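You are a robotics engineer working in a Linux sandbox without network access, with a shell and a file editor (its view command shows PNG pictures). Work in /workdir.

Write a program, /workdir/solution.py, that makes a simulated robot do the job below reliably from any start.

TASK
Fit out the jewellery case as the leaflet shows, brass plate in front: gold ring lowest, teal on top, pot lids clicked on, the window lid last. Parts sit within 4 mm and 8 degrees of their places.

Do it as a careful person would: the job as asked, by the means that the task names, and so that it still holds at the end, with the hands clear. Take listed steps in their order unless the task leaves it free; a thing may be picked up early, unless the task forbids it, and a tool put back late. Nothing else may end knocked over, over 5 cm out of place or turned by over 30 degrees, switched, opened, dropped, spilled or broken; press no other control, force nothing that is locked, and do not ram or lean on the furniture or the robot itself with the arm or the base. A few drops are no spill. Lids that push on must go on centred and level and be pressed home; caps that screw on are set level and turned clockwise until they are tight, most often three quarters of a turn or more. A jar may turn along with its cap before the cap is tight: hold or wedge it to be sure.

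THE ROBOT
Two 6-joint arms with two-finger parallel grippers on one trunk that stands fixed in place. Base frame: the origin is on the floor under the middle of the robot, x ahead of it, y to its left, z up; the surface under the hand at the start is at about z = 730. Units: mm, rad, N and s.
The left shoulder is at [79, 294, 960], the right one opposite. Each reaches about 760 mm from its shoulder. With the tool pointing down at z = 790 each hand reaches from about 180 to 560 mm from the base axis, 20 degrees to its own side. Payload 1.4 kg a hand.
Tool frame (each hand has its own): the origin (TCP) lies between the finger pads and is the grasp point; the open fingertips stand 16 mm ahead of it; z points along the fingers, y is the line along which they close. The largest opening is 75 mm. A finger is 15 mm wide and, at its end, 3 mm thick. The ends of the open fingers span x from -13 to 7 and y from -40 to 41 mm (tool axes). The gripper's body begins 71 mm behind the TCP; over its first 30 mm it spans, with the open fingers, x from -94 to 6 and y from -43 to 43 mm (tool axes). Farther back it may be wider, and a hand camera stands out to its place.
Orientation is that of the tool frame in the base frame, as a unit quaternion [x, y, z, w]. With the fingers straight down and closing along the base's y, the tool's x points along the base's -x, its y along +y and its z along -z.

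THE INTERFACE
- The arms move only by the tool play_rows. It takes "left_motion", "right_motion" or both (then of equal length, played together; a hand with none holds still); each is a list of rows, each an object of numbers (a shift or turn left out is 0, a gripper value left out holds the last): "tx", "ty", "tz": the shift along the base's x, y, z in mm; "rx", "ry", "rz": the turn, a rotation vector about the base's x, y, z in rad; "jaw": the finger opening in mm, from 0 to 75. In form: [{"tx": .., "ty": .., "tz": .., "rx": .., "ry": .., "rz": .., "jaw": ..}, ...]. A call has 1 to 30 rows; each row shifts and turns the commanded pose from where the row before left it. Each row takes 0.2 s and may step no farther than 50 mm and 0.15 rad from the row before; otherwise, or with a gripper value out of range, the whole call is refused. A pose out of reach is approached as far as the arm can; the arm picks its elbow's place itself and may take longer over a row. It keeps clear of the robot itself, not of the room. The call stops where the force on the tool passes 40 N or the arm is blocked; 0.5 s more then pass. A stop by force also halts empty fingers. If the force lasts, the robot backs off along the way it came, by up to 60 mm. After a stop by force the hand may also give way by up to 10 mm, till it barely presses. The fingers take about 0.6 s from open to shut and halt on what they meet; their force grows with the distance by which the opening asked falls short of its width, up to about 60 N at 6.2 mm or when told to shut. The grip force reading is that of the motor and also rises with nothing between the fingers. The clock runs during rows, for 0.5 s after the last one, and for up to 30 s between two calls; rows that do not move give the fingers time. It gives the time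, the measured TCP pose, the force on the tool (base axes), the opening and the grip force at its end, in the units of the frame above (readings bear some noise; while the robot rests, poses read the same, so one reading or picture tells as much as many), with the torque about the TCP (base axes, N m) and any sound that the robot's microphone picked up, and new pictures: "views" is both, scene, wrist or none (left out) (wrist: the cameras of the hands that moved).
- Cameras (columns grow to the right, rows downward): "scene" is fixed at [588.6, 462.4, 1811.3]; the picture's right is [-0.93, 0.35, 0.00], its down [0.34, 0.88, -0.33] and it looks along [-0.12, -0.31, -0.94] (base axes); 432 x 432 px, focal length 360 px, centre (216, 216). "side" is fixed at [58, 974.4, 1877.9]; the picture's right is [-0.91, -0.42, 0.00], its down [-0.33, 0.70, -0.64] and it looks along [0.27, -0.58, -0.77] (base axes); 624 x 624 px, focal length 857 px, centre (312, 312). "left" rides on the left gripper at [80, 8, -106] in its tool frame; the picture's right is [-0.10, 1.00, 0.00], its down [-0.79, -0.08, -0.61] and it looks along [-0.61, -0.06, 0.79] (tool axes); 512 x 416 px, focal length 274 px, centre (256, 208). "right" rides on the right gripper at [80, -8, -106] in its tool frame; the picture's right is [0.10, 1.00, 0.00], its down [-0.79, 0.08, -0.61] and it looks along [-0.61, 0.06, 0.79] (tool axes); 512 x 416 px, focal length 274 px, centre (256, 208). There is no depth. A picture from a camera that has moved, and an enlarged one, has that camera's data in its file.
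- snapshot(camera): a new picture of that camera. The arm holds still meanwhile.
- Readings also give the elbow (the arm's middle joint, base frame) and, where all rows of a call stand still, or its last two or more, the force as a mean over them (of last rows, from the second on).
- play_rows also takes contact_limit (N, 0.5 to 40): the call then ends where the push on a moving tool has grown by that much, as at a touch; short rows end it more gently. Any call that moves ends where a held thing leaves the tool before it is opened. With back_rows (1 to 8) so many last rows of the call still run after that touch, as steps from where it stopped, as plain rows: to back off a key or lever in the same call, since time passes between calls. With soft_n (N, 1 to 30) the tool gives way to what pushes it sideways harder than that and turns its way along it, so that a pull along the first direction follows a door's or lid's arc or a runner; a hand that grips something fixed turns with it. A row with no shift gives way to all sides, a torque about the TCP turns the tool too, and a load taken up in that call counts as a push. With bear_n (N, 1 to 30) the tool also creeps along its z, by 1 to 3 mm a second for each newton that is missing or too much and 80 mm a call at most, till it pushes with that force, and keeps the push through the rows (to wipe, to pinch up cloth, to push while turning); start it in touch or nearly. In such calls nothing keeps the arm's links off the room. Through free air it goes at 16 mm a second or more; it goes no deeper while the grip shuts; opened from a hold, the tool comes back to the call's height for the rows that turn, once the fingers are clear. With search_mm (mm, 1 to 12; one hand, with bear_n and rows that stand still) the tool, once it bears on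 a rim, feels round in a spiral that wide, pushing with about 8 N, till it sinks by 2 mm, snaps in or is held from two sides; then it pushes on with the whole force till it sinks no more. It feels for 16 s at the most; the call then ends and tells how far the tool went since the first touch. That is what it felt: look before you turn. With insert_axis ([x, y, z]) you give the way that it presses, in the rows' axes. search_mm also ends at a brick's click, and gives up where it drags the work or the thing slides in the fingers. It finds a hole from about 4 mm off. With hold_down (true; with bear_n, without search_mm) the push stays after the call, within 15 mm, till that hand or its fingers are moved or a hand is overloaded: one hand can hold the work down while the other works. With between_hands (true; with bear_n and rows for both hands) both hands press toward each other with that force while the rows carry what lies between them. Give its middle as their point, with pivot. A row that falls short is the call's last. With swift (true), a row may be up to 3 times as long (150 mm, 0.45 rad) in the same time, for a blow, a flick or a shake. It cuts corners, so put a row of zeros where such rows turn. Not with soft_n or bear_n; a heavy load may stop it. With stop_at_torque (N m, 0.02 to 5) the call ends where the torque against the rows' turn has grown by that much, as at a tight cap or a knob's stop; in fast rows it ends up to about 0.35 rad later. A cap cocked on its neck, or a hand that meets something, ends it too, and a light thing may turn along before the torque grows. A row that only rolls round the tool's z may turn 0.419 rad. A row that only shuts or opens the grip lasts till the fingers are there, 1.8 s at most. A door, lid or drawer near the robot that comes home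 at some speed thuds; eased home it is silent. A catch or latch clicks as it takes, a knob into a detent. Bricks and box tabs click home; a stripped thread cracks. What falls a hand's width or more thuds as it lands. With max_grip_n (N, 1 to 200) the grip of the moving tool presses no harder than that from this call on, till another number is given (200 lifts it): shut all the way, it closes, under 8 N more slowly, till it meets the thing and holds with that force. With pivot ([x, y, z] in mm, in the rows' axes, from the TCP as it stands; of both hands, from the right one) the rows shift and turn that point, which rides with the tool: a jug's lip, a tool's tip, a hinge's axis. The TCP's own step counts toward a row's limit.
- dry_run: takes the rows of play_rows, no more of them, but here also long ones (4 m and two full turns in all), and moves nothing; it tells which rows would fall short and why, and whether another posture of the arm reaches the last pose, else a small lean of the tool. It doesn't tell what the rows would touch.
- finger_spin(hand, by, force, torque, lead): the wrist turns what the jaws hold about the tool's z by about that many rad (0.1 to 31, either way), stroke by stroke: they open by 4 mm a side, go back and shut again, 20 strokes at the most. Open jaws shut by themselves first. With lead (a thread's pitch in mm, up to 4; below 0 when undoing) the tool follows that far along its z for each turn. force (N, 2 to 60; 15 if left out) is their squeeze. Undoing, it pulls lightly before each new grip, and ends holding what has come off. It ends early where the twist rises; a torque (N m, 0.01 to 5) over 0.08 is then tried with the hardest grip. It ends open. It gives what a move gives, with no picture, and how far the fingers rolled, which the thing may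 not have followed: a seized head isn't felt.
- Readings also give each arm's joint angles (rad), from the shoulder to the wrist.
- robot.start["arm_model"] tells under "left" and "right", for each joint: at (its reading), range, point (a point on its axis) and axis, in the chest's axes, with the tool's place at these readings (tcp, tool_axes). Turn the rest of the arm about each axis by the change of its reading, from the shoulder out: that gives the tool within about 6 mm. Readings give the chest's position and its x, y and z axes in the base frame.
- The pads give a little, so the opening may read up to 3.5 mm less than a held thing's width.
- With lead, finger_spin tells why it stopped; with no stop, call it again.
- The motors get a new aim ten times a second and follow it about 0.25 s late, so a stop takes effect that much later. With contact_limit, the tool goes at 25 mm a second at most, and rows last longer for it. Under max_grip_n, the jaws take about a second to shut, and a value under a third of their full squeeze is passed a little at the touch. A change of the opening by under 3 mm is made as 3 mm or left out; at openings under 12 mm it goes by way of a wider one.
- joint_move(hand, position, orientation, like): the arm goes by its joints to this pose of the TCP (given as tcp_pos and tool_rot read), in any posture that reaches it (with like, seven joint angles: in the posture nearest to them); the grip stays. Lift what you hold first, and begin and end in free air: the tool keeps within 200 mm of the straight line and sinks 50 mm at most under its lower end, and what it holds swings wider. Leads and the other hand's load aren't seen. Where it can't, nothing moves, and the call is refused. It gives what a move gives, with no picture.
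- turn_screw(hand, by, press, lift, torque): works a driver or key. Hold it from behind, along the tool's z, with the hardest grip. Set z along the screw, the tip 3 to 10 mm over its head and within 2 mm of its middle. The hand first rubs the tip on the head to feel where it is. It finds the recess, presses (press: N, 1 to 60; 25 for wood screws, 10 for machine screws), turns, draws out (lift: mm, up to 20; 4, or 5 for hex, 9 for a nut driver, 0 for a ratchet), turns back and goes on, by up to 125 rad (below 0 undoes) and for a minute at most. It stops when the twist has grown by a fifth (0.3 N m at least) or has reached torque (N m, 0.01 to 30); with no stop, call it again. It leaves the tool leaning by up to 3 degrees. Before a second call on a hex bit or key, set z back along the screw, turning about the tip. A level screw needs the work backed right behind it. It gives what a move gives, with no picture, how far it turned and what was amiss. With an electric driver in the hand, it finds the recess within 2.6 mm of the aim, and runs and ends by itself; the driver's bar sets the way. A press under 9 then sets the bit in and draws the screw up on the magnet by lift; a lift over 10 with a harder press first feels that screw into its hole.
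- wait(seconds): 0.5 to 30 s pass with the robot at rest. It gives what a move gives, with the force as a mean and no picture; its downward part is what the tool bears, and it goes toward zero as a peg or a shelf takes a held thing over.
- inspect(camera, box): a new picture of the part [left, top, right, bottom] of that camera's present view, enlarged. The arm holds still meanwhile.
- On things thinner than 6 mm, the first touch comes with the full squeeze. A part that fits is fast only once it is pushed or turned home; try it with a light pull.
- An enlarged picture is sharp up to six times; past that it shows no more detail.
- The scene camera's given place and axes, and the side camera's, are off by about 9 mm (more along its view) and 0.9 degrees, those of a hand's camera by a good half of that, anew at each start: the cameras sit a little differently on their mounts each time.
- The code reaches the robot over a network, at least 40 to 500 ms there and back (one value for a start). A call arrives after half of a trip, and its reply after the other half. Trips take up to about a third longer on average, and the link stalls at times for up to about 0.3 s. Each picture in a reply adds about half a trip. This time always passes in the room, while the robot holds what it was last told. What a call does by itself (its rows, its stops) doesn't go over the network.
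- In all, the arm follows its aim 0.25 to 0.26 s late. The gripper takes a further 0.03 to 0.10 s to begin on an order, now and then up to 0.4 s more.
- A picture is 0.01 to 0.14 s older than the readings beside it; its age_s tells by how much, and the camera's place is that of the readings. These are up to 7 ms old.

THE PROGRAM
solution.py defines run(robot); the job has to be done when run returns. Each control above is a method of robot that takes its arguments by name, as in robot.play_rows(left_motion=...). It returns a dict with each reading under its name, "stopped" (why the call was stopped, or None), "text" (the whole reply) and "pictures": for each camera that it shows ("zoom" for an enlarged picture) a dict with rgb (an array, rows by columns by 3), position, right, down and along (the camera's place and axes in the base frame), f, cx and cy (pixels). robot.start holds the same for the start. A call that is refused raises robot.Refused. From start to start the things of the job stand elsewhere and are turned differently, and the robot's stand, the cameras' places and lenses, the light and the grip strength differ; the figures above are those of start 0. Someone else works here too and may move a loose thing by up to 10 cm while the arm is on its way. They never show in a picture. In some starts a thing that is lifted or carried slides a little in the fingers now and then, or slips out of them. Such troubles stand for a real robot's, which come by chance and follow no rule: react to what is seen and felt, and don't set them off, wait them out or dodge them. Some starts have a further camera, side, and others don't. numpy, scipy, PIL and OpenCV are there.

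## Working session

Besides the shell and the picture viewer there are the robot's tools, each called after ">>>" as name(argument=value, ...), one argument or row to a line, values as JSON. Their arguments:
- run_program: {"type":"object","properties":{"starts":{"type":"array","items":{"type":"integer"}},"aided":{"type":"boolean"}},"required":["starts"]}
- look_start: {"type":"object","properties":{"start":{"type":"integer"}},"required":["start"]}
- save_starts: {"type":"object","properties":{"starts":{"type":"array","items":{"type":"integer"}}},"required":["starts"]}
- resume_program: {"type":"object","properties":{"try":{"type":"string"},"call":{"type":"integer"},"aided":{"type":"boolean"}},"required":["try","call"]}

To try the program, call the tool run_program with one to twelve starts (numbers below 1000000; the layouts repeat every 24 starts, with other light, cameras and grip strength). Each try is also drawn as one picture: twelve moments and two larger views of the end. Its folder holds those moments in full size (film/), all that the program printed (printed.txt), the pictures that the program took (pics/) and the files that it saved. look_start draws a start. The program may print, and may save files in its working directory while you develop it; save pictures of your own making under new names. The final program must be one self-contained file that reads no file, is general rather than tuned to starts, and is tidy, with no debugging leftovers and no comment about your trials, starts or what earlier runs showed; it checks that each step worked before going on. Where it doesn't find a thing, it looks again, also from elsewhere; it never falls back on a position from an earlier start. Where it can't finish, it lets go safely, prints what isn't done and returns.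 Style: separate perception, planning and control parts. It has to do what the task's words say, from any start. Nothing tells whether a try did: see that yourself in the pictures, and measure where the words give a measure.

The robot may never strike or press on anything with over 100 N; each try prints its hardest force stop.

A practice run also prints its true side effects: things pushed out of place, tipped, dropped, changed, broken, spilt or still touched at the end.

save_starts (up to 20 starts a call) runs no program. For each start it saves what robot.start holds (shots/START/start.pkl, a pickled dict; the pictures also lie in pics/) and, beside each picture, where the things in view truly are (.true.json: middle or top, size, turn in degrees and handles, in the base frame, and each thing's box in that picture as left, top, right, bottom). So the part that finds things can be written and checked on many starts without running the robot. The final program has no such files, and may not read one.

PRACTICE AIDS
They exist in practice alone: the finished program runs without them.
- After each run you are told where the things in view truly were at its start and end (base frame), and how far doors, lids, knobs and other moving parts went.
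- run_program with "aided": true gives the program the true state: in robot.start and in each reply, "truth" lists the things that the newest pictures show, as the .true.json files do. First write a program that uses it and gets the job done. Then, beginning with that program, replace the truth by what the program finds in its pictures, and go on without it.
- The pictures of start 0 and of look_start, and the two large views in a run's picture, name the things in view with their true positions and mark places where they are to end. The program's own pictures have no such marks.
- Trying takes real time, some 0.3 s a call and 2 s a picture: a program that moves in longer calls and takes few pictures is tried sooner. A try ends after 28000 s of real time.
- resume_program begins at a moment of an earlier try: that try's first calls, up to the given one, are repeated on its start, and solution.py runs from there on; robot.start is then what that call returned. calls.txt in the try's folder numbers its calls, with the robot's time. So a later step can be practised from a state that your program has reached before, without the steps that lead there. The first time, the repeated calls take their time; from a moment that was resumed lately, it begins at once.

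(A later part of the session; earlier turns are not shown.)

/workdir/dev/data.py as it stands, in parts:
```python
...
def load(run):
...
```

```bash
cd /workdir; cat src/60_hand.py; cat dev/harness.py dev/mk.py dev/ed.py dev/ks.py dev/plan24.py
```

```text
# ============================================================================ control

STILL = np.zeros(6)


class Hand:
    """One arm with its gripper and camera. It is steered joint by joint, ahead of each joint's friction."""

    ROW_KEYS = ('tx', 'ty', 'tz', 'rx', 'ry', 'rz')
    STIFFNESS = np.array([80, 80, 80, 10, 10, 10]) * 1e3

    def __init__(self, robot, side):
        self.robot, self.side = robot, side
        self.kinematics = Kinematics(robot.start, side)
        self.calibration = Calibration(self.kinematics, robot.start, side)
        self.friction = Friction(self.kinematics)
        self.motor = self.aim = self.kinematics.motor_angles(robot.start, side)
        self.slack = self.heading = STILL
        self.grasp = self.partner = None
        self.reply, self.picture = robot.start, robot.start['pictures'][side]

    @property
    def q(self):
        return self.calibration.links(self.motor, self.slack)

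    @property
    def pose(self):
        return self.kinematics.pose(self.q)

    @property
    def gap(self):
        return self.reply[f'{self.side}_finger_gap']

    @property
    def body(self):
        return Body(Gripper(self.gap), self.pose)

    def view(self):
        """What the hand's camera sees now."""
        if self.picture is None:
            self.picture = self.robot.snapshot(camera=self.side)['pictures'][self.side]
        return View(self.picture, self.pose @ self.calibration.mount, [self.body])

    def closeup(self, point, width=135):
        """An enlarged view of about so many mm round a point."""
        plain = View(self.robot.start['pictures'][self.side], self.pose @ self.calibration.mount, [self.body])
        half = plain.size / 2 * min(width * plain.scale(point) / plain.size[0], 1)
        middle = plain.project(point).clip(half, plain.size - half)
        box = np.r_[middle - half, middle + half].round().astype(int).tolist()
        return View(self.robot.inspect(camera=self.side, box=box)['pictures']['zoom'], plain.camera, plain.hands)

    def aim_for(self, q, direction):
        """The motor aims that bring the links to q, moving in the given directions (0: stay)."""
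        motor = q - self.calibration.bias(q - self.calibration.offset) + self.calibration.play * direction
        return motor + self.friction.lead(q, direction)

    def take_in(self, reply, direction=STILL):
        motor = self.kinematics.motor_angles(reply, self.side)
        drifted = np.clip(self.slack + (motor - self.motor) / np.maximum(self.calibration.play, 5e-4), -1, 1)
        self.reply, self.motor, self.slack = reply, motor, np.where(direction, direction, drifted)
        self.picture = (reply.get('pictures') or {}).get(self.side)

    def restart(self):
        """Give the robot the present posture as its aim, so that both count rows from the same pose again."""
        self.aim, self.heading = self.kinematics.confined(self.aim_for(self.q, STILL)), STILL
        pose = self.kinematics.pose(self.aim)
        log('   restart', self.side, pose[:3, 3]) #dev
        try:
            self.take_in(self.robot.joint_move(hand=self.side, position=pose[:3, 3].tolist(), like=list(self.reply[f'{self.side}_joint angles']),
                                               orientation=Rotation.from_matrix(pose[:3, :3]).as_quat().tolist()))
        except self.robot.Refused as refusal:
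            raise Trouble(f'the {self.side} arm cannot go on: {refusal}') from refusal

    def play(self, aims, direction=STILL, jaw=None, look=False, **options):
        """Send one row for each set of motor aims, and take in the readings."""
        rows, pose = [], self.kinematics.pose(self.aim)
        for aim in aims:
            self.aim = self.kinematics.confined(aim)
            goal = self.kinematics.pose(self.aim)
            step, pose = difference(goal, pose), goal
            parts = int(max(norm(step[:3]) / 49, norm(step[3:]) / 0.148)) + 1
            rows += [dict(zip(self.ROW_KEYS, (step / parts).tolist())) for _ in range(parts)]
        if jaw is not None:
            rows[0]['jaw'] = float(np.clip(jaw, 0, 75))
        for first in range(0, len(rows), 30):
            shown = {'views': 'wrist'} if look and first + 30 >= len(rows) else {}
            reply = self.robot.play_rows(**{f'{self.side}_motion': rows[first:first + 30]}, **shown, **options)
            self.partner.take_in(reply)
            if reply['stopped']:
                self.take_in(reply)
                self.restart()
                raise Trouble(f'the {self.side} arm was {reply["stopped"]}')
        self.take_in(reply, direction)

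    def follow(self, path, speed=32.0, free=True, **options):
        """Move along a list of joint angles at about so many mm a row, easing in at the end."""
        path = np.array([self.q, *path])
        poses = [self.kinematics.pose(q) for q in path]
        steps = np.array([difference(b, a) for a, b in itertools.pairwise(poses)])
        lengths = np.r_[0, np.cumsum(np.max([norm(steps[:, :3], axis=1), 280 * norm(steps[:, 3:], axis=1),
                                             200 * np.abs(np.diff(path, axis=0)).max(1)], axis=0) + 1e-6)]
        left, stride = [0.0], min(speed, 3.0)
        while left[-1] + 1.3 * stride < lengths[-1]:
            left.append(left[-1] + stride)
            stride = min(speed, stride * 1.9, (lengths[-1] - left[-1]) / 2 + 3)
        rows = np.array([np.interp(lengths[-1] - np.array(left[::-1]), lengths, column) for column in path.T]).T
        aims = [self.aim_for(path[0], 0.8 * np.sign(rows[0] - path[0]) * (np.abs(rows[0] - path[0]) > 0.002))]
        direction, mark, run = STILL, path[0], STILL
        for q in rows:
            moved = np.abs(q - mark) > 0.002
            heading = np.where(moved, np.sign(q - mark), direction)
            run = np.where(heading == direction, run, 0) + np.abs(q - mark) * moved
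            direction, mark = heading, np.where(moved, q, mark)
            aims.append(self.aim_for(q, direction))
        self.heading = direction
        self.play(aims + aims[-1:], direction * (run > 0.006), **options)
        if free and np.abs(self.q - path[-1]).max() < 0.025:
            self.friction.learn(self.q, direction * (run > 0.015), self.aim - self.motor)

    def go(self, poses, **options):
        """Move the tool through a list of poses."""
        q, room = self.kinematics.solve(np.array(poses))
        if room[-1] < -0.06:
            raise Trouble(f'the {self.side} arm cannot reach so far')
        self.follow([self.kinematics.confined(each) for each in q], **options)

    def travel(self, poses, **options):
        """Move through free air, and make sure of arriving."""
        self.go(poses, **options)
        if np.abs(self.q - self.kinematics.solve(poses[-1])[0]).max() > 0.035:
            log('   off goal', (self.q - self.kinematics.solve(poses[-1])[0]) * 1e3) #dev
            self.restart()
            self.go(straight(self.pose, poses[-1]), **options)

    def set_jaw(self, opening, **options):
        self.play([self.aim], jaw=opening, **options)

    def relax(self):
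        """Stop pressing on whatever the tool touches."""
        self.heading = STILL
        self.play([self.aim_for(self.q, STILL)] * 2)

    def miss(self, goal, point):
        """By how much the tool is off a goal: the shift that a point of it lacks, and the turn."""
        return np.r_[apply(goal, point) - apply(self.pose, point), difference(goal, self.pose)[3:]]

    def creep(self, goal, point, tolerance):
        """Make one small step to a goal, weighing the miss of a point on the tool and the turn by a tolerance.

        A joint that goes on in its last direction makes a surer step than one that has to turn round, so
        of all sets of joints the one is used that promises the least miss.
        """
        q, error = self.q, self.miss(goal, point) / tolerance
        rows = self.kinematics.jacobian(q, apply(self.pose, point)) / np.array(tolerance)[:, None]

        def step_with(used):
            chosen = rows * used
            return np.linalg.solve(chosen.T @ chosen + np.eye(6) / 0.1 ** 2, chosen.T @ error)

        def promise(step):
            doubt = np.where(np.sign(step) == self.heading, 0.0004, 0.6 * self.friction.NOISE) * (step != 0)
            return np.sum((error - rows @ step) ** 2) + np.sum((rows * doubt) ** 2)

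        step = min(map(step_with, grid(*[[0, 1]] * 6)[1:]), key=promise)
        step /= max(1, np.abs(step).max() / 0.06)
        direction = np.sign(step)
        fresh = self.aim_for(q + step, direction * np.where(np.abs(step) < 0.008, 0.9, 1.0))
        aim = np.where((direction == self.heading) | (direction == 0), self.aim + step, fresh)
        self.heading = np.where(direction, direction, self.heading)
        # The robot ignores very small steps, so the shoulder is rocked within its friction on the way.
        self.play([aim - np.eye(6)[1] * 0.012 * (self.heading[1] or 1), aim, aim])

    def trim(self, goal, point, tolerance, tries=5):
        """Bring a point on the tool to where it is at the goal."""
        for count in range(tries):
            if np.abs(self.miss(goal, point) / tolerance).max() < 1:
                break
            self.creep(goal, point, tolerance)
        log('   trim', count, self.miss(goal, point) * [1, 1, 1, 1e3, 1e3, 1e3]) #dev

    def sink(self, goal, point, tolerance, stride=4.0):
        """Lower a point on the tool to its goal step by step, until it is held up; gives how far it is short."""
        depth = -self.miss(goal, point)[2]
        for height in np.linspace(depth, 0, int(depth / stride) + 2)[1:]:
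            stage = shift(Z * height) @ goal
            self.creep(stage, point, tolerance)
            log('   sink %.1f' % height, self.miss(stage, point) * [1, 1, 1, 1e3, 1e3, 1e3], self.force[2]) #dev
            if -self.miss(stage, point)[2] > 4.2:
                break
        return -self.miss(goal, point)[2]

    def rub(self, goals, feet, load=3.0):
        """Bear down on those of some points on the tool that are held up, and push them sideways to one goal after the other.

        Tells whether they have all dropped. The elbow, which cannot make fine steps, is left to its friction.
        """
        level, pushes = apply(self.pose, feet)[:, 2].max(), np.full(len(feet), 0.3)
        for goal in goals:
            courses = unit((apply(goal, feet) - apply(self.pose, feet)) * [1, 1, 0])
            for _ in range(8):
                here = apply(self.pose, feet)
                ways, caught = (apply(goal, feet) - here) * [1, 1, 0], here[:, 2] > level - 1.8
                log('   rub', ways[:, :2].ravel(), here[:, 2] - level, pushes, self.force[2]) #dev
                if not caught.any():
                    return True
                pushed = caught & (np.sum(ways * courses, axis=1) > 0.3)
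                if not pushed.any():
                    break
                ways = unit(ways) * pushed[:, None]
                rows = np.array([self.kinematics.jacobian(self.q, point)[:3] for point in here]) * [1, 1, 0, 1, 1, 1]
                wanted = np.where(caught[:, None], ways - 0.4 * Z, 0)
                step = np.linalg.lstsq(np.vstack([*rows, np.diag([600, 10, 10, 10, 10, 10])]), np.r_[wanted.ravel(), STILL], rcond=None)[0]
                self.heading = np.sign(step) * (np.abs(step) * norm(rows, axis=1).max(0) > 0.2)
                forces = ways * pushes[:, None] - np.outer(caught, Z) * load / caught.sum()
                aim = self.aim_for(self.q, self.heading) + sum(map(self.pushing, here, forces))
                self.play([(self.aim + aim) / 2, aim, aim, aim])
                pushes += 0.3 * (pushed & (np.sum((apply(self.pose, feet) - here) * ways, axis=1) < 0.4))
            pushes = np.maximum(pushes - 0.3, 0.3)
        return False

    @property #dev
    def force(self): #dev
        return np.array(self.reply.get(f'{self.side}_mean force', self.reply[f'{self.side}_force'])) #dev

    def pushing(self, point, force):
        """By how much the aims have to change for a point on the tool to push with a further force."""
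        return self.kinematics.jacobian(self.q, point)[:3].T @ force / self.STIFFNESS

    def press(self, point, force):
        """Push with a point on the tool, with a further force that grows slowly."""
        self.play([self.aim + share * self.pushing(point, force) for share in (0.25, 0.5, 0.75, 1, 1, 1)])

import time,pickle,base64,traceback,zlib,os
np.set_printoptions(precision=1,suppress=True,linewidth=220,floatmode='fixed',sign=' ')
_out=open('out.txt','w');_t0=time.time();_kept=[];_R=None;os.makedirs('k',exist_ok=True)
def log(*a): print('%d|'%(_R.calls if _R else 0),*a,file=_out,flush=True)
class Proxy:
    def __init__(s,robot,start,calls): s.r=robot;s.start=start;s.Refused=robot.Refused;s.calls=calls;s.time=0;s.truth={}
    def __getattr__(s,n):
        def f(**k):
            s.calls+=1
            r=getattr(s.r,n)(**k);s.time=r.get('time',s.time)
            for p in (r.get('pictures') or {}).values(): p['call']=s.calls
            extra=[l for l in r['text'].split('\n') if l.split(':')[0] not in r and l.strip() and not l.startswith(('picture','left joints allow','right joints allow'))]
            if n not in('inspect','snapshot') and (r.get('stopped') or any(w in r['text'] for w in('sound','click','thud','short'))): log('   TEXT',r.get('stopped'),[e[:400] for e in extra],[k for k in r if 'sound' in k])
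            if r.get('truth'): s.truth=r['truth']
            return r
        return f
_vi=View.__init__
def _vinit(s,picture,camera,hands=()): _vi(s,picture,camera,hands);s.call=picture.get('call',0)
View.__init__=_vinit
def keep(tag,views,bodies):
    ims=[]
    for v in views:
        im=np.ascontiguousarray(v.rgb[:,:,::-1])
        for b in bodies:
            if not v.sees(apply(b.pose,b.shape.ridges[::7,:3])).any(): continue
            for p in v.outline(b.shape,b.pose,[o for o in bodies if o is not b],spacing=6).pixels: cv2.circle(im,tuple(int(round(c*16)) for c in p),10,(0,255,255),-1,cv2.LINE_AA,4)
        cv2.putText(im,'%d %s'%(v.call,tag),(3,410),0,.5,(255,255,255),1);ims.append(im)
    while len(ims)>2 and len(ims)%3: ims.append(ims[0]*0)
    cv2.imwrite('k/%04d.jpg'%_R.calls,np.vstack([np.hstack(ims[i:i+3]) for i in range(0,len(ims),3)]),[1,88])
    _kept.append((tag,_R.calls,[(v.call,v.camera,v.focal,v.centre,[(h.pose,h.shape.gap) for h in v.hands]) for v in views],scene_state(_J.scene),[h.grasp and tuple(h.grasp) for h in _J.hands]))
def describe(m,p,sc):
    t=p.pose@m.start@m.grasp.pose;g=(m.release if m.halt else destination(sc,p)@m.release)
    rel='halt(%d,%d)t%d'%(*g[:2,3],tilt_of(g)/DEG) if m.halt else 'h%d t%d'%(lowest(p.shape,m.release)+.5,tilt_of(m.release)/DEG+.5)
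    mis=min(norm(difference(m.start@tw,np.eye(4))[3:]) for tw in p.kind.twins)/DEG
    return '%s w%d o%d s%d/%d%s %s c%.1f'%(m.hand.side[0].upper(),m.grasp.width,m.opening,np.arccos(-t[2,2])/DEG+.5,np.arccos(-(g@m.grasp.pose)[2,2])/DEG+.5,' mis%d'%mis if mis>1 else '',rel,m.cost)
def scene_state(sc): return dict(case=sc.case,table=sc.table,rack=sc.rack and sc.rack.pose,parts=[(p.name,p.place,p.pose,p.inside,[sc.parts.index(o) for o in p.onto],p.racked) for p in sc.parts])
def scene_from(st):
    sc=Scene(st['case']);sc.table=st['table'];sc.rack=None if st['rack'] is None else Body(RACK,st['rack']);pool=sc.parts;sc.parts=[]
    for name,place,pose,inside,onto,*racked in st['parts']:
        p=next(q for q in pool if q.name==name);pool.remove(p);p.pose=pose;p.inside=inside;p.racked=racked[0] if racked else 'divider' in name
        if p.kind is ROLL: p.place=place
        sc.parts.append(p)
    for p,t in zip(sc.parts,st['parts']): p.onto=[sc.parts[k] for k in t[4]]
    return sc
def light(r): return {k:v for k,v in r.items() if k not in('pictures','truth')}
class Stop(Exception): pass
def checkpoint(job,part):
    if part.inside: return
    k=job.scene.parts.index(part)
    start=light(_R.start);start['pictures']={s:{a:b for a,b in _R.start['pictures'][s].items() if a!='rgb'} for s in('left','right')}
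    st=dict(start=start,calls=_R.calls,scene=scene_state(job.scene),busy=[h in job.busy for h in job.hands],
            hands=[dict(heading=h.heading,motor=h.motor,aim=h.aim,slack=h.slack,reply=light(h.reply),dev=h.calibration.deviations,terms=h.friction.terms,spread=h.friction.spread) for h in job.hands])
    pickle.dump(st,open('ck%d.pkl'%k,'wb'));pickle.dump(_kept,open('kept.pkl','wb'))
    log('=== %d %s  sim %d real %d cpu %d'%(k,part.name,_R.time,time.time()-_t0,time.process_time()))
    if k>=STOP: raise Stop
def run(robot):
    global _R,_J
    st=pickle.loads(zlib.decompress(base64.b64decode(STATE))) if STATE else None
    if st:
        for p in st['start']['pictures'].values(): p['rgb']=np.zeros((416,512,3),np.uint8)
    _R=Proxy(robot,st['start'] if st else robot.start,st['calls'] if st else 0);_J=job=Job(_R)
    if st:
        job.scene=scene_from(st['scene']);job.busy={h for h,b in zip(job.hands,st['busy']) if b}
        for h,d in zip(job.hands,st['hands']):
            h.motor,h.aim,h.slack,h.reply,h.picture=d['motor'],d['aim'],d['slack'],d['reply'],None;h.calibration.adopt(d['dev']);h.heading=d.get('heading',STILL);h.friction.terms,h.friction.spread=d['terms'],d['spread']
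    try: experiment(job) if 'experiment' in globals() else job.finish() if hasattr(job,'finish') else job.do()
    except Stop: pass
    except Exception: log(traceback.format_exc());print(traceback.format_exc()[-300:])
    log('END sim %d real %d cpu %d'%(_R.time,time.time()-_t0,time.process_time()));pickle.dump(_kept,open('kept.pkl','wb'))
"""mk.py [stop=K] [from=RUN:K] [extra.py]  -> solution.py with the dev harness"""
import sys,glob,base64,zlib,pickle,py_compile
s=''.join(open(f).read() for f in sorted(glob.glob('/workdir/src/*.py')));stop=99;state='';extra=''
for a in sys.argv[1:]:
    if a.startswith('stop='): stop=int(a[5:])
    elif a.startswith('from='):
        run,k=a[5:].split(':');run=glob.glob(f'/workdir/runs/{run}*')[0];raw=open(f'{run}/ck{k}.pkl','rb').read();state=base64.b64encode(zlib.compress(raw)).decode();print('resume',run,'call',pickle.loads(raw)['calls'])
    else: extra+=open(a).read()
open('/workdir/solution.py','w').write(s+open('/workdir/dev/harness.py').read()+f'\nSTOP={stop}\nSTATE={state!r}\n'+extra)
py_compile.compile('/workdir/solution.py',doraise=True)
def edit(p,*pairs):
    p='/workdir/'+p;s=open(p).read()
    for a,b in pairs:
        if isinstance(a,tuple):
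            i=s.index(a[0]);j=s.index(a[1],i) if a[1] else len(s);s=s[:i]+b+s[j:]
        else:
            assert a in s,(p,a);s=s.replace(a,b)
    open(p,'w').write(s)
"""ks.py RUN call...  -> tmp/m.png montage of kept overlays"""
import sys,glob,cv2,numpy as np,os
run=glob.glob('/workdir/runs/'+sys.argv[1]+'*')[0];tiles=[]
for c in sys.argv[2:]:
    sel=None
    if ':' in c: c,sel=c.split(':')
    im=cv2.imread(f'{run}/k/{int(c):04d}.jpg');t=[im[y:y+416,x:x+512] for y in range(0,im.shape[0],416) for x in range(0,im.shape[1],512)]
    tiles+=t if sel is None else [t[int(sel)]]
cols=min(3,len(tiles)) if len(tiles)!=4 else 2
while len(tiles)%cols: tiles.append(tiles[0]*0)
cv2.imwrite('/workdir/tmp/m.png',np.vstack([np.hstack(tiles[i:i+cols]) for i in range(0,len(tiles),cols)]))
exec(open('/workdir/dev/lib.py').read())
class FH:
    def __init__(s,st,side): s.side=side;s.kinematics=Kinematics(st,side)
def scene_of(n):
    st=pickle.load(open(f'/workdir/shots/{n}/start.pkl','rb'));T={}
    for f in glob.glob(f'/workdir/shots/{n}/pics/*.true.json'):
        for t in json.load(open(f))['things']: T[(t['name'],tuple(t['centre']))]=t
    T=list(T.values());c=[t for t in T if 'case' in t['name']][0]
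    sc=Scene(standing(c['centre'][0]+1,c['centre'][1],MAT,(c['yaw']+90)*DEG))
    sc.rack=Body(RACK,sc.case@shift([-150,280,0]))
    for p in sc.parts:
        if p.kind is POT_LID: p.pose=sc.case@shift([-150,{'red':-185,'green':-272,'white':-358}[p.colour],0]);continue
        key={'ring post':'post','ring roll':'roll'}.get(p.name,p.name).split()
        t=[t for t in T if all(k in t['name'].split() for k in key)]
        if not t: print('missing',p.name);p.pose=sc.case@shift([-100,-300,0]);continue
        t=t[0];T.remove(t);yaw=t['yaw']*DEG+(np.pi/2 if p.kind in(ROLL,WINDOW_LID) else 0)
        p.pose=standing(*t['centre'][:2],t['foot_top_z'][0],yaw)
        if p.kind is ROLL and t['foot_top_z'][1]-t['foot_top_z'][0]<28: p.pose=p.pose@ROLL.rests[1]
    return st,sc
def describe(m,p,sc):
    t=p.pose@m.start@m.grasp.pose;g=(m.release if m.halt else destination(sc,p)@m.release)
    rel='halt(%d,%d)t%d'%(*g[:2,3],tilt_of(g)/DEG) if m.halt else 'h%d t%d'%(lowest(p.shape,m.release)+.5,tilt_of(m.release)/DEG+.5)
    mis=min(norm(difference(m.start@tw,np.eye(4))[3:]) for tw in p.kind.twins)/DEG
    return '%s%s w%d o%d s%d/%d%s %s c%.1f'%(m.hand.side[0].upper(),'',m.grasp.width,m.opening,np.arccos(-t[2,2])/DEG+.5,np.arccos(-(g@m.grasp.pose)[2,2])/DEG+.5,' mis%d'%mis if mis>1 else '',rel,m.cost)
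if __name__=='__main__':
  verbose=len(sys.argv)<4
  for n in map(int,sys.argv[1:]):
    st,sc=scene_of(n);hands=[FH(st,s) for s in('left','right')];t0=time.time();out=[];cnt=0
    order_by_reach(hands,sc)
    for p in sc.parts:
        line=[];c0=0
        try:
            for k in range(5):
                m=plan_move(hands,sc,p)
                while not m:
                    b=find_blocker(hands,sc,p)
                    if not b: raise Trouble()
                    mb=plan_move(hands,sc,b,aside=True);line.append('ASIDE '+b.name+' '+describe(mb,b,sc));b.pose=mb.release;c0=50;m=plan_move(hands,sc,p)
                line.append(describe(m,p,sc));cnt+=1;c0=max(c0,m.cost-4*m.halt)
                if not m.halt: break
                g=m.release
                if tilt_of(g)<.7: g=standing(*g[:2,3],MAT,yaw_of(g))
                p.pose=g
        except Trouble as e: line.append('FAIL');c0=99
        p.pose=destination(sc,p);p.inside=True
        if verbose or c0>11: out.append('   %s: %s'%(p.name,' | '.join(line)))
    print(n,sc.case[:2,3],cnt,'moves %.0fs'%(time.time()-t0));print('\n'.join(out),flush=True)
```

```bash
cd /workdir; cat src/70_job.py
```

```text
# ============================================================================ the job

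SURE = 0.42


class Job:
    """Looks, picks, places and checks, one part after the other."""

    def __init__(self, robot):
        self.hands = [Hand(robot, side) for side in ('left', 'right')]
        self.hands[1].partner, self.hands[0].partner = self.hands
        self.scene = Scene(standing(400, 130, MAT))
        self.busy, self.helper = set(self.hands), None

    # ------------------------------------------------------------------ moving about

    def travel(self, hand, goal, part=None, **options):
        """Take a hand, and the part that it holds, to a tool pose; the other hand gets out of the way first."""
        for other in self.busy - {hand}:
            self.park(other)
        self.busy.add(hand)
        load = apply(inverse(hand.grasp.pose), part.shape.hull) if part else np.zeros((0, 3))
        hand.travel(route(hand, goal, self.scene, load), **options)

    def park(self, hand):
        side = np.sign(hand.kinematics.base[1])
        hand.travel(route(hand, shift([250, side * 560, 1000]) @ tool_axes(side * 0.9, 0.1), self.scene))
        self.busy.discard(hand)
        self.helper = None

    def look_from(self, hand, q, jaw=75):
        self.travel(hand, hand.kinematics.pose(q), jaw=jaw, look=True)
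        return hand.view()

    def nearest_hand(self, point):
        return min(self.hands, key=lambda hand: norm(point - hand.kinematics.base))

    # ------------------------------------------------------------------ finding things

    def sight_case(self, hand, reach, swing):
        """Add what the hand's camera sees of the empty case and of the fingers to the calibration."""
        view = hand.view()
        fingers, case = find_fingers(view, hand), find_case(view, self.scene.case, reach, swing)
        log('  sight', hand.side, round(fingers.support * 100), round(case.support * 100), case.count, difference(case.pose, self.scene.case)[:3]) #dev
        if fingers.support > 0.5:
            hand.calibration.finger_sightings.append(sighting_of(hand, view, fingers, [0.3] * 3 + [0.002] * 3))
        if case.support < 0.5 or case.count < 150:
            return False
        hand.calibration.case_sightings.append(sighting_of(hand, view, case, [0.4] * 3 + [0.0015] * 3))
        self.scene.case = calibrate([each.calibration for each in self.hands], case.pose if reach > 100 else self.scene.case)
        self.scene.table = self.scene.case.copy()
        return True

    def calibrate(self, hand, spots, reach):
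        """Find the case by looking at some spots, then learn the arm's errors from views of it."""
        known = []
        for spot in spots:
            q, _ = lookout(hand, self.scene, spot + grid(span(reach / 2, reach / 2), span(reach, reach), [30]), known, MAT + 170)
            if q is not None:
                known.append(self.look_from(hand, q))
                if self.sight_case(hand, reach + 30, 0.2):
                    break
        else:
            raise Trouble('the case was not found')
        for count, q in enumerate(calibration_tour(hand, self.scene, 6)):
            self.look_from(hand, q, jaw=(55, 35, 75)[count % 3])
            self.sight_case(hand, 30 if count < 2 else 15, 0.1 * (count < 2))
        if len(hand.calibration.case_sightings) < 4:
            raise Trouble(f'the {hand.side} camera did not see the case often enough')

    def scan(self, hand, spots, views, enough, most):
        """Take further views of some spots for as long as they add enough."""
        for _ in range(most):
            q, gain = lookout(hand, self.scene, spots, views)
            log('  scan', hand.side, round(gain * 100)) #dev
            if gain < enough:
                break
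            views.append(self.look_from(hand, q, jaw=0))

    def scan_table(self, hand, views, enough):
        spots = apply(self.table_area[0], grid(*(span(half, 45) for half in self.table_area[1]), [15]))
        mine = [self.nearest_hand(spot) is hand and not self.scene.within_case(shift(spot)) for spot in spots]
        self.scan(hand, spots[mine], views, enough, 5)

    @property
    def table_area(self):
        return self.scene.table @ shift([-40, -30, 0]), (230, 450)

    def survey(self):
        """Calibrate both arms and find every part."""
        scene, views = self.scene, []
        for hand in self.hands:
            if hand is self.hands[0]:
                self.calibrate(hand, [np.array([500, y, MAT]) for y in (130, 130, 280, 0, -150)], 150)
            else:
                self.calibrate(hand, [scene.case[:3, 3]] * 3, 40)
            self.scan_table(hand, views, 0.05)
        model = Scene(scene.case)
        model.add_rack(np.eye(4))
        rack = model.loaded_rack()
        large, small = [rack, scene.parts[-1]], scene.parts[3:-1]
        for swing in (0.1, 0.5, np.pi):
            large = find_parts(views, scene, large, self.table_area, swing)
            if rack.pose is not None and scene.rack is None:
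                scene.add_rack(rack.pose)
            small = find_parts(views, scene, small, self.table_area)
            if not large + small:
                keep('survey', views, scene.bodies()) #dev
                return order_by_reach(self.hands, scene)
            for hand in self.hands[::-1]:
                self.scan_table(hand, views, 0.008)
        raise Trouble('not found: ' + ', '.join(part.name for part in large + small))

    def search(self, hand, part):
        """Find a part that is not where it was: first round there, then all over the table."""
        scene, last = self.scene, part.pose
        area, views = (standing(*last[:2, 3], MAT, np.arctan2(last[1, 0], last[0, 0])), (120, 120)), [hand.view()]
        spots = apply(area[0], grid(span(120, 40), span(120, 40), [15]))
        for _ in range(3):
            self.scan(hand, spots, views, 0.01, 1)
            if not find_parts(views, scene, [part], area):
                return
        for each in self.hands:
            self.scan_table(each, views, 0.03)
            if not find_parts(views, scene, [part], self.table_area):
                return
        part.pose = last
        raise Trouble(f'the {part.name} was not found again')

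    def spot(self, view, part, reach, swing=0.2):
        """Look for a loose part near where it was last seen; tells whether it is there."""
        if part.racked:
            score, fit = locate(view, self.scene.loaded_rack(), self.scene.rack.pose, reach, [], swing / 3)
            log('  rack', round(score * 100), fit.count, difference(fit.pose, self.scene.rack.pose) * [1, 1, 1, 57, 57, 57]) #dev
            if score > SURE:
                self.scene.move_rack(fit.pose)
            return score > SURE
        score, fit = locate(view, part, part.pose, reach, self.scene.bodies(but=part), swing)
        log('  spot', part.name, round(score * 100), fit.count, difference(fit.pose, part.pose) * [1, 1, 1, 57, 57, 57]) #dev
        if score > SURE:
            part.pose = nearest_twin(part.kind, fit.pose, part.pose)
        return score > SURE

    def spot_neighbours(self, view, part, offset):
        """Bring the things near a part up to date, which were thought to be off by about the same offset."""
        for other in self.scene.parts:
            if other is not part and not other.inside and other.kind.radius < 50 and norm(other.pose[:2, 3] - part.pose[:2, 3]) < 200:
                if view.sees(apply(shift(offset) @ other.pose, other.shape.core)).mean() > 0.8:
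                    self.spot(view, other, 8 + norm(offset))

    def sure_case(self, views, others, but, reach):
        fit = fit_case(views, self.scene, others, but, reach)
        log('  case', round(fit.support * 100), fit.count, difference(fit.pose, self.scene.case) * [1, 1, 1, 1e3, 1e3, 1e3]) #dev
        if fit.support < 0.35 or fit.count < 40:
            keep('lost case', views, [Body(CASE, fit.pose)]) #dev
            raise Trouble('the case is not where it was')
        return fit.pose

    def call_helper(self, hand, part):
        """Have the other hand's camera watch the held part, if it can get there."""
        helper = hand.partner
        q = watch_post(helper, hand, self.scene, part, shift(Z * part.kind.gates[0][0]) @ nearest_twin(part.kind, destination(self.scene, part), part.pose))
        log('  helper', None if q is None else (helper.kinematics.pose(q) @ helper.calibration.mount)[:3, 3] - part.pose[:3, 3]) #dev
        if q is not None:
            self.busy.add(helper)
            helper.travel(route(helper, helper.kinematics.pose(q), self.scene), jaw=75)
            self.helper = helper

    def watch_load(self, hand, views, part, slide):
        """Bring the grip up to date; tells how far the part has slid in it."""
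        guess = hand.pose @ inverse(hand.grasp.pose)
        score, fit = fit_load(views, part, hand.pose, guess, self.scene.bodies(but=part), slide)
        step = difference(inverse(hand.pose) @ fit.pose, inverse(hand.grasp.pose))
        log('  load', round(score * 100), fit.count, step * [1, 1, 1, 1e3, 1e3, 1e3], 'gap', hand.gap) #dev
        part.pose = fit.pose if score > 0.3 else guess
        hand.grasp = hand.grasp._replace(pose=inverse(part.pose) @ hand.pose)
        return max(norm(step[:3]), 40 * norm(step[3:]))

    def watch(self, hand, part, slide=3):
        """Look at the held part and at the place where it is going."""
        scene, part.pose = self.scene, hand.pose @ inverse(hand.grasp.pose)
        views = [hand.view(), hand.closeup(apply(hand.pose, [12, 0, 22]))] if part.kind.radius < 50 else [hand.view()]
        scene.move_case(self.sure_case(views, [part.body], part, 12 if slide > 3 else 3))
        if self.helper:
            view = self.helper.closeup(apply(part.pose, 10 * Z), 2 * part.kind.radius + 110)
            view.hands.append(hand.body)
            view.move(scene.case @ inverse(self.sure_case([view], [part.body], part, 12)))
            view.hands[1] = hand.body
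            views.append(view)
        slid = self.watch_load(hand, views, part, slide)
        for other in part.onto:
            fit = refine(views[1:], other.shape, other.pose, belief([0.7, 0.7, 0.4, 0.01, 0.01, 0.02]), scene.bodies(but=other), reaches=(6, 4, 3))
            log('  onto', round(fit.support * 100), fit.count, difference(fit.pose, other.pose) * [1, 1, 1, 1e3, 1e3, 1e3]) #dev
            other.pose = fit.pose
        keep('watch ' + part.name, views, scene.bodies()) #dev
        return slid

    # ------------------------------------------------------------------ taking and placing

    def approach(self, part, aside):
        """Bring the best hand over a part and make sure where that is; gives the move to be made."""
        for _ in range(6):
            move = plan_move(self.hands, self.scene, part, aside=aside)
            if not move:
                return None
            log(' plan', part.name, describe(move, part, self.scene)) #dev
            hand, before = move.hand, part.pose
            self.travel(hand, hover_over(part.pose @ move.start @ move.grasp.pose), jaw=75, look=True)
            if part.inside:
                self.examine(hand, part)
            elif self.spot(hand.view(), part, 22):
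                self.spot_neighbours(hand.view(), part, part.pose[:3, 3] - before[:3, 3])
                keep('hover ' + part.name, [hand.view()], self.scene.bodies()) #dev
            else:
                keep('gone ' + part.name, [hand.view()], self.scene.bodies()) #dev
                self.search(hand, part)
                continue
            step = difference(part.pose, before)
            if norm(step[:3]) < 5 and norm(step[3:]) < 0.07:
                return move
        raise Trouble(f'the {part.name} does not stay in one place')

    def pick(self, part, move):
        """Come down on a part, grip it and lift it."""
        hand, width = move.hand, move.grasp.width
        tool = part.pose @ move.start @ move.grasp.pose
        rise = apply(part.pose, part.shape.hull)[:, 2].max() + 4 - apply(tool, Gripper.TIP * Z)[2]
        hand.go(straight(hand.pose, shift(Z * rise) @ tool), speed=14, jaw=move.opening)
        if not part.inside:
            view = hand.view() if part.kind.radius > 50 else hand.closeup(apply(tool, 10 * Z))
            found = self.spot(view, part, 4, 0.05)
            keep('pick ' + part.name, [view], [part.body]) #dev
            if not found:
                raise Trouble(f'the {part.name} is not under the hand')
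        tool = part.pose @ move.start @ move.grasp.pose
        leeway = np.clip((move.opening - width) / 8, 0.6, 1.3)
        tolerance = [leeway, leeway, 1.5, 0.015, 0.015, 0.015]
        hand.trim(shift(Z * rise) @ tool, Gripper.TIP * Z, tolerance)
        if hand.sink(tool, Gripper.TIP * Z, tolerance, 6) > 4.2:
            raise Trouble(f'the fingers did not get down beside the {part.name}')
        hand.set_jaw(0, max_grip_n=part.kind.squeeze)
        log('  gap', hand.gap, 'of', width, hand.reply[hand.side + '_gripper_force']) #dev
        if not width - 4.8 < hand.gap < width + 2.5:
            raise Trouble(f'the fingers did not close on the {part.name}')
        hand.grasp, part.inside, part.racked = move.grasp, False, False
        hand.relax()
        hand.go(straight(hand.pose, hover_over(tool, apply(inverse(move.grasp.pose), part.shape.hull))), speed=12, free=False)

    def let_go(self, hand):
        """Open just enough and draw the hand up."""
        hand.relax()
        hand.set_jaw(release_opening(hand.grasp.width if hand.grasp else hand.gap))
        hand.grasp = None
        hand.go(straight(hand.pose, hover_over(shift(Z * 10) @ hand.pose)), speed=12, free=False)

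    def carry(self, part, move, aside):
        """Bring a held part over the end of its move; if it has slid on the way, the move is planned anew."""
        hand = move.hand
        for _ in range(4):
            release = move.release if move.halt else destination(self.scene, part) @ move.release
            load = apply(inverse(hand.grasp.pose), part.shape.hull)
            self.travel(hand, hover_over(release @ hand.grasp.pose, load), part, look=True)
            if hand.gap < hand.grasp.width - 4.8:
                raise Trouble(f'the {part.name} has left the fingers')
            part.pose = hand.pose @ inverse(hand.grasp.pose)
            if part.kind.watched and not move.halt and not self.helper:
                self.call_helper(hand, part)
            slid = self.watch_load(hand, [hand.view()], part, 8) if move.halt else self.watch(hand, part, 8)
            if slid < 4:
                break
            move = plan_move(self.hands, self.scene, part, hand, aside) or move
            log(' replan', part.name, describe(move, part, self.scene)) #dev
        return move

    def put_down(self, part, move):
        """Set a held part down at a halt."""
        hand = move.hand
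        tool = move.release @ hand.grasp.pose
        hand.go(straight(hand.pose, shift(Z * 12) @ tool), speed=14)
        hand.sink(shift(-12 * Z) @ tool, np.zeros(3), [1.5, 1.5, 1, 0.02, 0.02, 0.03], 3)
        pose = hand.pose @ inverse(hand.grasp.pose)
        self.let_go(hand)
        part.pose = pose if tilt_of(pose) > 0.7 else standing(*pose[:2, 3], lowest(part.shape, pose), yaw_of(pose))

    def tool_over(self, hand, part, release, height, bias=np.zeros(3)):
        """The tool pose that has the held part at a height over its release pose; the bias is a shift along, across and about z."""
        goal = nearest_twin(part.kind, destination(self.scene, part) @ release, part.pose)
        axes = frame(self.scene.case[:3, :3], goal[:3, 3]) @ turn(Z * yaw_of(part.place))
        return axes @ standing(*bias[:2], height, bias[2]) @ inverse(axes) @ goal @ hand.grasp.pose

    def line_up(self, hand, part, tool):
        point = inverse(hand.grasp.pose)[:3, 3]
        log('  line up', hand.miss(tool, point) * [1, 1, 1, 1e3, 1e3, 1e3]) #dev
        if norm(hand.miss(tool, point)[:3]) > 4:
            hand.go(straight(hand.pose, tool), speed=8, free=False)
        hand.trim(tool, point, part.kind.tolerance, 3)

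    def work_past(self, hand, part, release, axis):
        """Rub a held part over what it has caught on; tells whether it has dropped."""
        kind = part.kind
        self.watch(hand, part)
        sides = np.eye(3)[[axis, 1 - axis]]
        lack = (inverse(part.pose) @ self.tool_over(hand, part, release, 0) @ inverse(hand.grasp.pose))[:3, 3]
        sides[0] *= np.sign(lack[axis]) or 1
        biases = [size * side for side, sizes in zip(sides, [(1.2, -1.2, 2.2, -2.2), (1.2, -1.2)]) for size in sizes]
        if len(kind.feet) != 2:
            biases = [np.zeros(3), *(biases[k] for k in (0, 4, 1, 5, 2, 3))]
        return hand.rub([self.tool_over(hand, part, release, 0, bias) for bias in biases], apply(inverse(hand.grasp.pose), kind.feet))

    def insert(self, part, move):
        """Lower a held part to its place, lining it up afresh above everything that it could catch on."""
        hand, kind = move.hand, part.kind
        floor = lowest(part.shape, move.release)
        gates = [(height - floor, axis) for height, axis in kind.gates if height > floor]
        stops = [height + 4 for height, _ in gates[:2]] + [-1]
        self.line_up(hand, part, self.tool_over(hand, part, move.release, stops[0] + 1))
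        for above, below in itertools.pairwise(stops):
            free = False
            for _ in range(8):
                if not free:
                    self.watch(hand, part)
                    self.line_up(hand, part, self.tool_over(hand, part, move.release, above))
                short = hand.sink(self.tool_over(hand, part, move.release, below), inverse(hand.grasp.pose)[:3, 3], kind.tolerance)
                if short < 4.2:
                    break
                free = self.work_past(hand, part, move.release, min(gates, key=lambda gate: abs(gate[0] - below - short))[1])
                if not free:
                    self.line_up(hand, part, self.tool_over(hand, part, move.release, above + 2))
            else:
                raise Trouble(f'the {part.name} does not go in')
        self.watch(hand, part)
        log('  seated', difference(part.pose, nearest_twin(kind, destination(self.scene, part) @ move.release, part.pose)) * [1, 1, 1, 1e3, 1e3, 1e3]) #dev
        if kind is POT_LID:
            hand.press(part.pose[:3, 3], -Z * 20)
            log('  pressed', hand.pose[2, 3] - (part.pose @ hand.grasp.pose)[2, 3], hand.force) #dev
        pose = hand.pose @ inverse(hand.grasp.pose)
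        self.let_go(hand)
        part.pose, part.inside = nearest_twin(kind, destination(self.scene, part), pose), True

    def examine(self, hand, part):
        """Look where a part has come to rest in the case; gives the step from there to its place."""
        hand.set_jaw(75, look=True)
        views = [hand.view(), hand.closeup(apply(part.pose, 15 * Z))]
        self.scene.move_case(self.sure_case(views, [part.body], part, 6))
        score, fit = locate(views[1], part, part.pose, 6, self.scene.bodies(but=part), 0.1)
        part.pose = fit.pose
        goal = nearest_twin(part.kind, self.scene.case @ part.place, part.pose)
        log(' examine', part.name, round(score * 100), fit.count, difference(part.pose, goal) * [1, 1, 1, 57, 57, 57]) #dev
        keep('examine ' + part.name, views, self.scene.bodies()) #dev

    def move_part(self, part, aside=False):
        """Make one move with a part: to its place or to a halt."""
        move = self.approach(part, aside)
        if not move:
            blocker = None if aside else find_blocker(self.hands, self.scene, part)
            if not blocker:
                raise Trouble(f'no arm can take the {part.name}')
            return self.move_part(blocker, aside=True)
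        self.pick(part, move)
        move = self.carry(part, move, aside)
        if move.halt:
            return self.put_down(part, move)
        self.insert(part, move)
        self.examine(move.hand, part)

    def fit_in(self, part):
        for _ in range(8):
            if part.inside:
                return
            self.move_part(part)

    def do(self):
        if self.scene.rack is None: #dev
            self.survey()
        for part in self.scene.parts:
            checkpoint(self, part) #dev
            self.fit_in(part)
        for hand in list(self.busy):
            self.park(hand)
```

View /workdir/start0/pics/000_side.png

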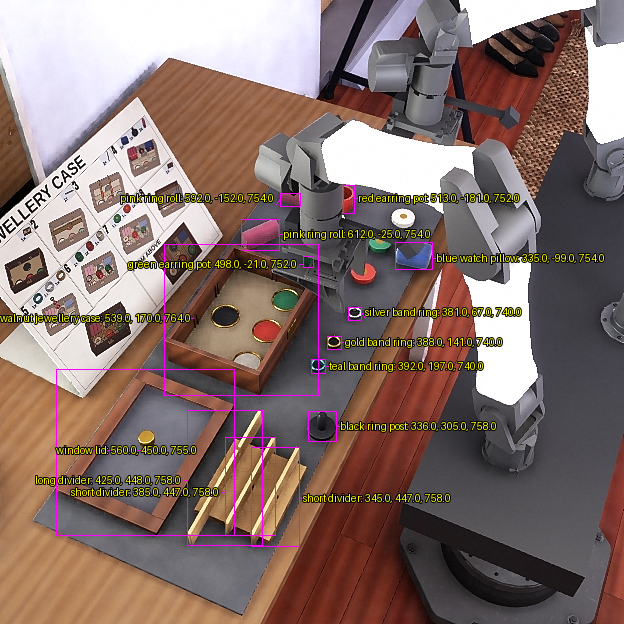

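```bash
cd /workdir; cat dev/lib.py; cat exp/e9.py; python3 -c "
import pickle
d=pickle.load(open('runs/023_start9/dry.pkl','rb'))
print(len(d)); print(d[0]); print(d[10][2])
"
```

```text
import glob,pickle,sys,time,json
for _f in sorted(glob.glob('/workdir/src/*.py')): exec(compile(open(_f).read(),_f,'exec'))
def log(*a): print(*a)
np.set_printoptions(precision=1,suppress=True,linewidth=200)
def draw(view,items,k=2,box=None):
    im=cv2.resize(np.ascontiguousarray(view.rgb[:,:,::-1]),None,fx=k,fy=k,interpolation=cv2.INTER_CUBIC)
    for o in items:
        for p in (o.pixels if hasattr(o,'pixels') else o): cv2.circle(im,tuple(int(round(((c+.5)*k-.5)*16)) for c in p),14,(0,255,255),-1,cv2.LINE_AA,4)
    if box is not None:
        b=(np.array(box)*k).astype(int).clip(0);im=im[b[1]:b[3],b[0]:b[2]]
    return im
def mont(ims,cols,f='/workdir/tmp/m.png',w=None):
    if w: ims=[cv2.resize(i,(w,max(1,i.shape[0]*w//i.shape[1])),interpolation=cv2.INTER_AREA if w<i.shape[1] else cv2.INTER_CUBIC) for i in ims]
    H=max(i.shape[0] for i in ims);W=max(i.shape[1] for i in ims)
    ims=[np.pad(i,((0,H-i.shape[0]+2),(0,W-i.shape[1]+2),(0,0))) for i in ims]
    while len(ims)%cols: ims.append(ims[0]*0)
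    cv2.imwrite(f,np.vstack([np.hstack(ims[i:i+cols]) for i in range(0,len(ims),cols)]))
def label(im,t):
    im=np.ascontiguousarray(im);cv2.putText(im,t,(3,14),0,.5,(0,0,0),3);cv2.putText(im,t,(3,14),0,.5,(255,255,255),1);return im
def bundle(make,x0,xsig,groups,iters=4,reach=3,log=print):
    """groups: list of dict(views=[(view,arg,others)],pose,expected,prior); make(x,arg)->Shape"""
    x=np.array(x0,float);n=len(x);xsig=np.array(xsig,float)
    for it in range(iters):
        rc=reach[it] if np.ndim(reach) else reach
        H=np.diag(xsig**-2);b=H@(np.array(x0)-x);parts=[];res=[]
        for g in groups:
            A=[];T=[];W=[]
            for v,arg,others in g['views']:
                o=v.outline(make(x,arg),g['pose'],others)
                if len(o.points)<5: continue
                off,w=v.edges_near(o.pixels,o.normals,rc);sg=rc/2-.55
                ag=w*np.exp(-.5*(off/sg)**2);sh=ag/(ag.sum(1,keepdims=True)+.15);ww=sh.sum(1);t=(sh*off).sum(1)/(ww+1e-9)
                Jp=v.sensitivity(o.points,o.normals,g['pose'][:3,3]);Jx=np.zeros((len(t),n))
                for k in range(n):
                    xx=x.copy();xx[k]+=1e-3;o2=v.outline(make(xx,arg),g['pose'],others)
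                    d=o2.pixels[None]-o.pixels[:,None];j=norm(d,axis=2).argmin(1);d=d[np.arange(len(j)),j]
                    Jx[:,k]=np.where(norm(d,axis=1)<.05,(d*o.normals).sum(1)/1e-3,0)
                A.append(np.c_[Jx,Jp]);T.append(t);W.append(ww);res.append((t,ww))
            if not A: parts.append(None);continue
            A=np.vstack(A);T=np.concatenate(T);W=np.concatenate(W)/1.4**2
            N=A.T@(A*W[:,None]);r=A.T@(W*T);N[n:,n:]+=g['prior'];r[n:]+=g['prior']@difference(g['expected'],g['pose'])
            Ci=np.linalg.inv(N[n:,n:]);H+=N[:n,:n]-N[:n,n:]@Ci@N[n:,:n];b+=r[:n]-N[:n,n:]@Ci@r[n:];parts.append((Ci,N[n:,:n],r[n:]))
        dx=np.linalg.solve(H,b);x+=dx
        for g,p in zip(groups,parts):
            if p: g['pose']=nudged(g['pose'],p[0]@(p[2]-p[1]@dx))
        t=np.concatenate([r[0] for r in res]);w=np.concatenate([r[1] for r in res])
        log(it,'rms',round(np.sqrt((w*t*t).sum()/w.sum()),3),'w',round(w.mean(),2),x)
    log('sd',np.sqrt(np.diag(np.linalg.inv(H))))
    return x
import re
def experiment(job):
    R=_R;r=R.start;out=[];rng=np.random.default_rng(0)
    job.scene=Scene(standing(500,130,MAT))
    for h in job.hands:
        s=np.sign(h.kinematics.base[1])
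        if s<0: job.park(job.hands[0])
        n=0
        while n<(70 if s>0 else 25):
            y=rng.uniform(-250,520)*s;z=rng.choice([752,770,770,800,840,880,930]);p=np.array([330,y,z])
            A=shift(p)@tool_axes(bearing(h,np.array([220,y,z]))+rng.uniform(-1.7,1.7),rng.uniform(-.3,.5))
            if h.kinematics.solve(A)[1]<.15 or h.kinematics.solve(shift([-120,0,0])@A)[1]<0: continue
            n+=1;cur=h.kinematics.pose(h.aim);top=shift([330-cur[0,3],0,0])@cur;B=shift(Z*(960-z))@A
            steps=[difference(top,cur),difference(B,top),difference(A,B)]+[np.array([-10.,0,0,0,0,0])]*25
            d=R.dry_run(**{h.side+'_motion':[dict(zip(h.ROW_KEYS,t.tolist())) for t in steps]});out.append((h.side,A,d['text']))
            if n<6: log(d['text'][:500])
    pickle.dump(out,open('dry.pkl','wb'))
    r=R.play_rows(right_motion=[{'tx':-25,'tz':-25}]*8);log(r['text'],list(r))
    r=R.play_rows(right_motion=[{'tx':10}]*2);log(r['text'],list(r))
95
('left', array([[ 3.25412439e-01,  9.40689740e-01,  9.59664410e-02,
         3.30000000e+02],
       [ 9.02272224e-01, -3.39268055e-01,  2.66086492e-01,
         2.40460499e+02],
       [ 2.82863180e-01,  0.00000000e+00, -9.59160269e-01,
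         8.00000000e+02],
       [ 0.00000000e+00,  0.00000000e+00,  0.00000000e+00,
         1.00000000e+00]]), "left hand would fall short: row 11, 12, 13, 14, 15, 16, 17, 18, 19, 20, 21, 22, 23, 24, 25, 26, 27, 28 (row 11: the arm would meet the robot's body; short by 10.0 mm and 0.0 rad; no clear posture reaches the last pose from here)")
left hand would fall short: row 14, 15, 16, 17, 18, 19, 20, 21, 22, 23, 24, 25, 26, 27, 28 (row 14: the arm would meet the robot's body; short by 12.0 mm and 0.0 rad; no clear posture reaches the last pose from here)
```

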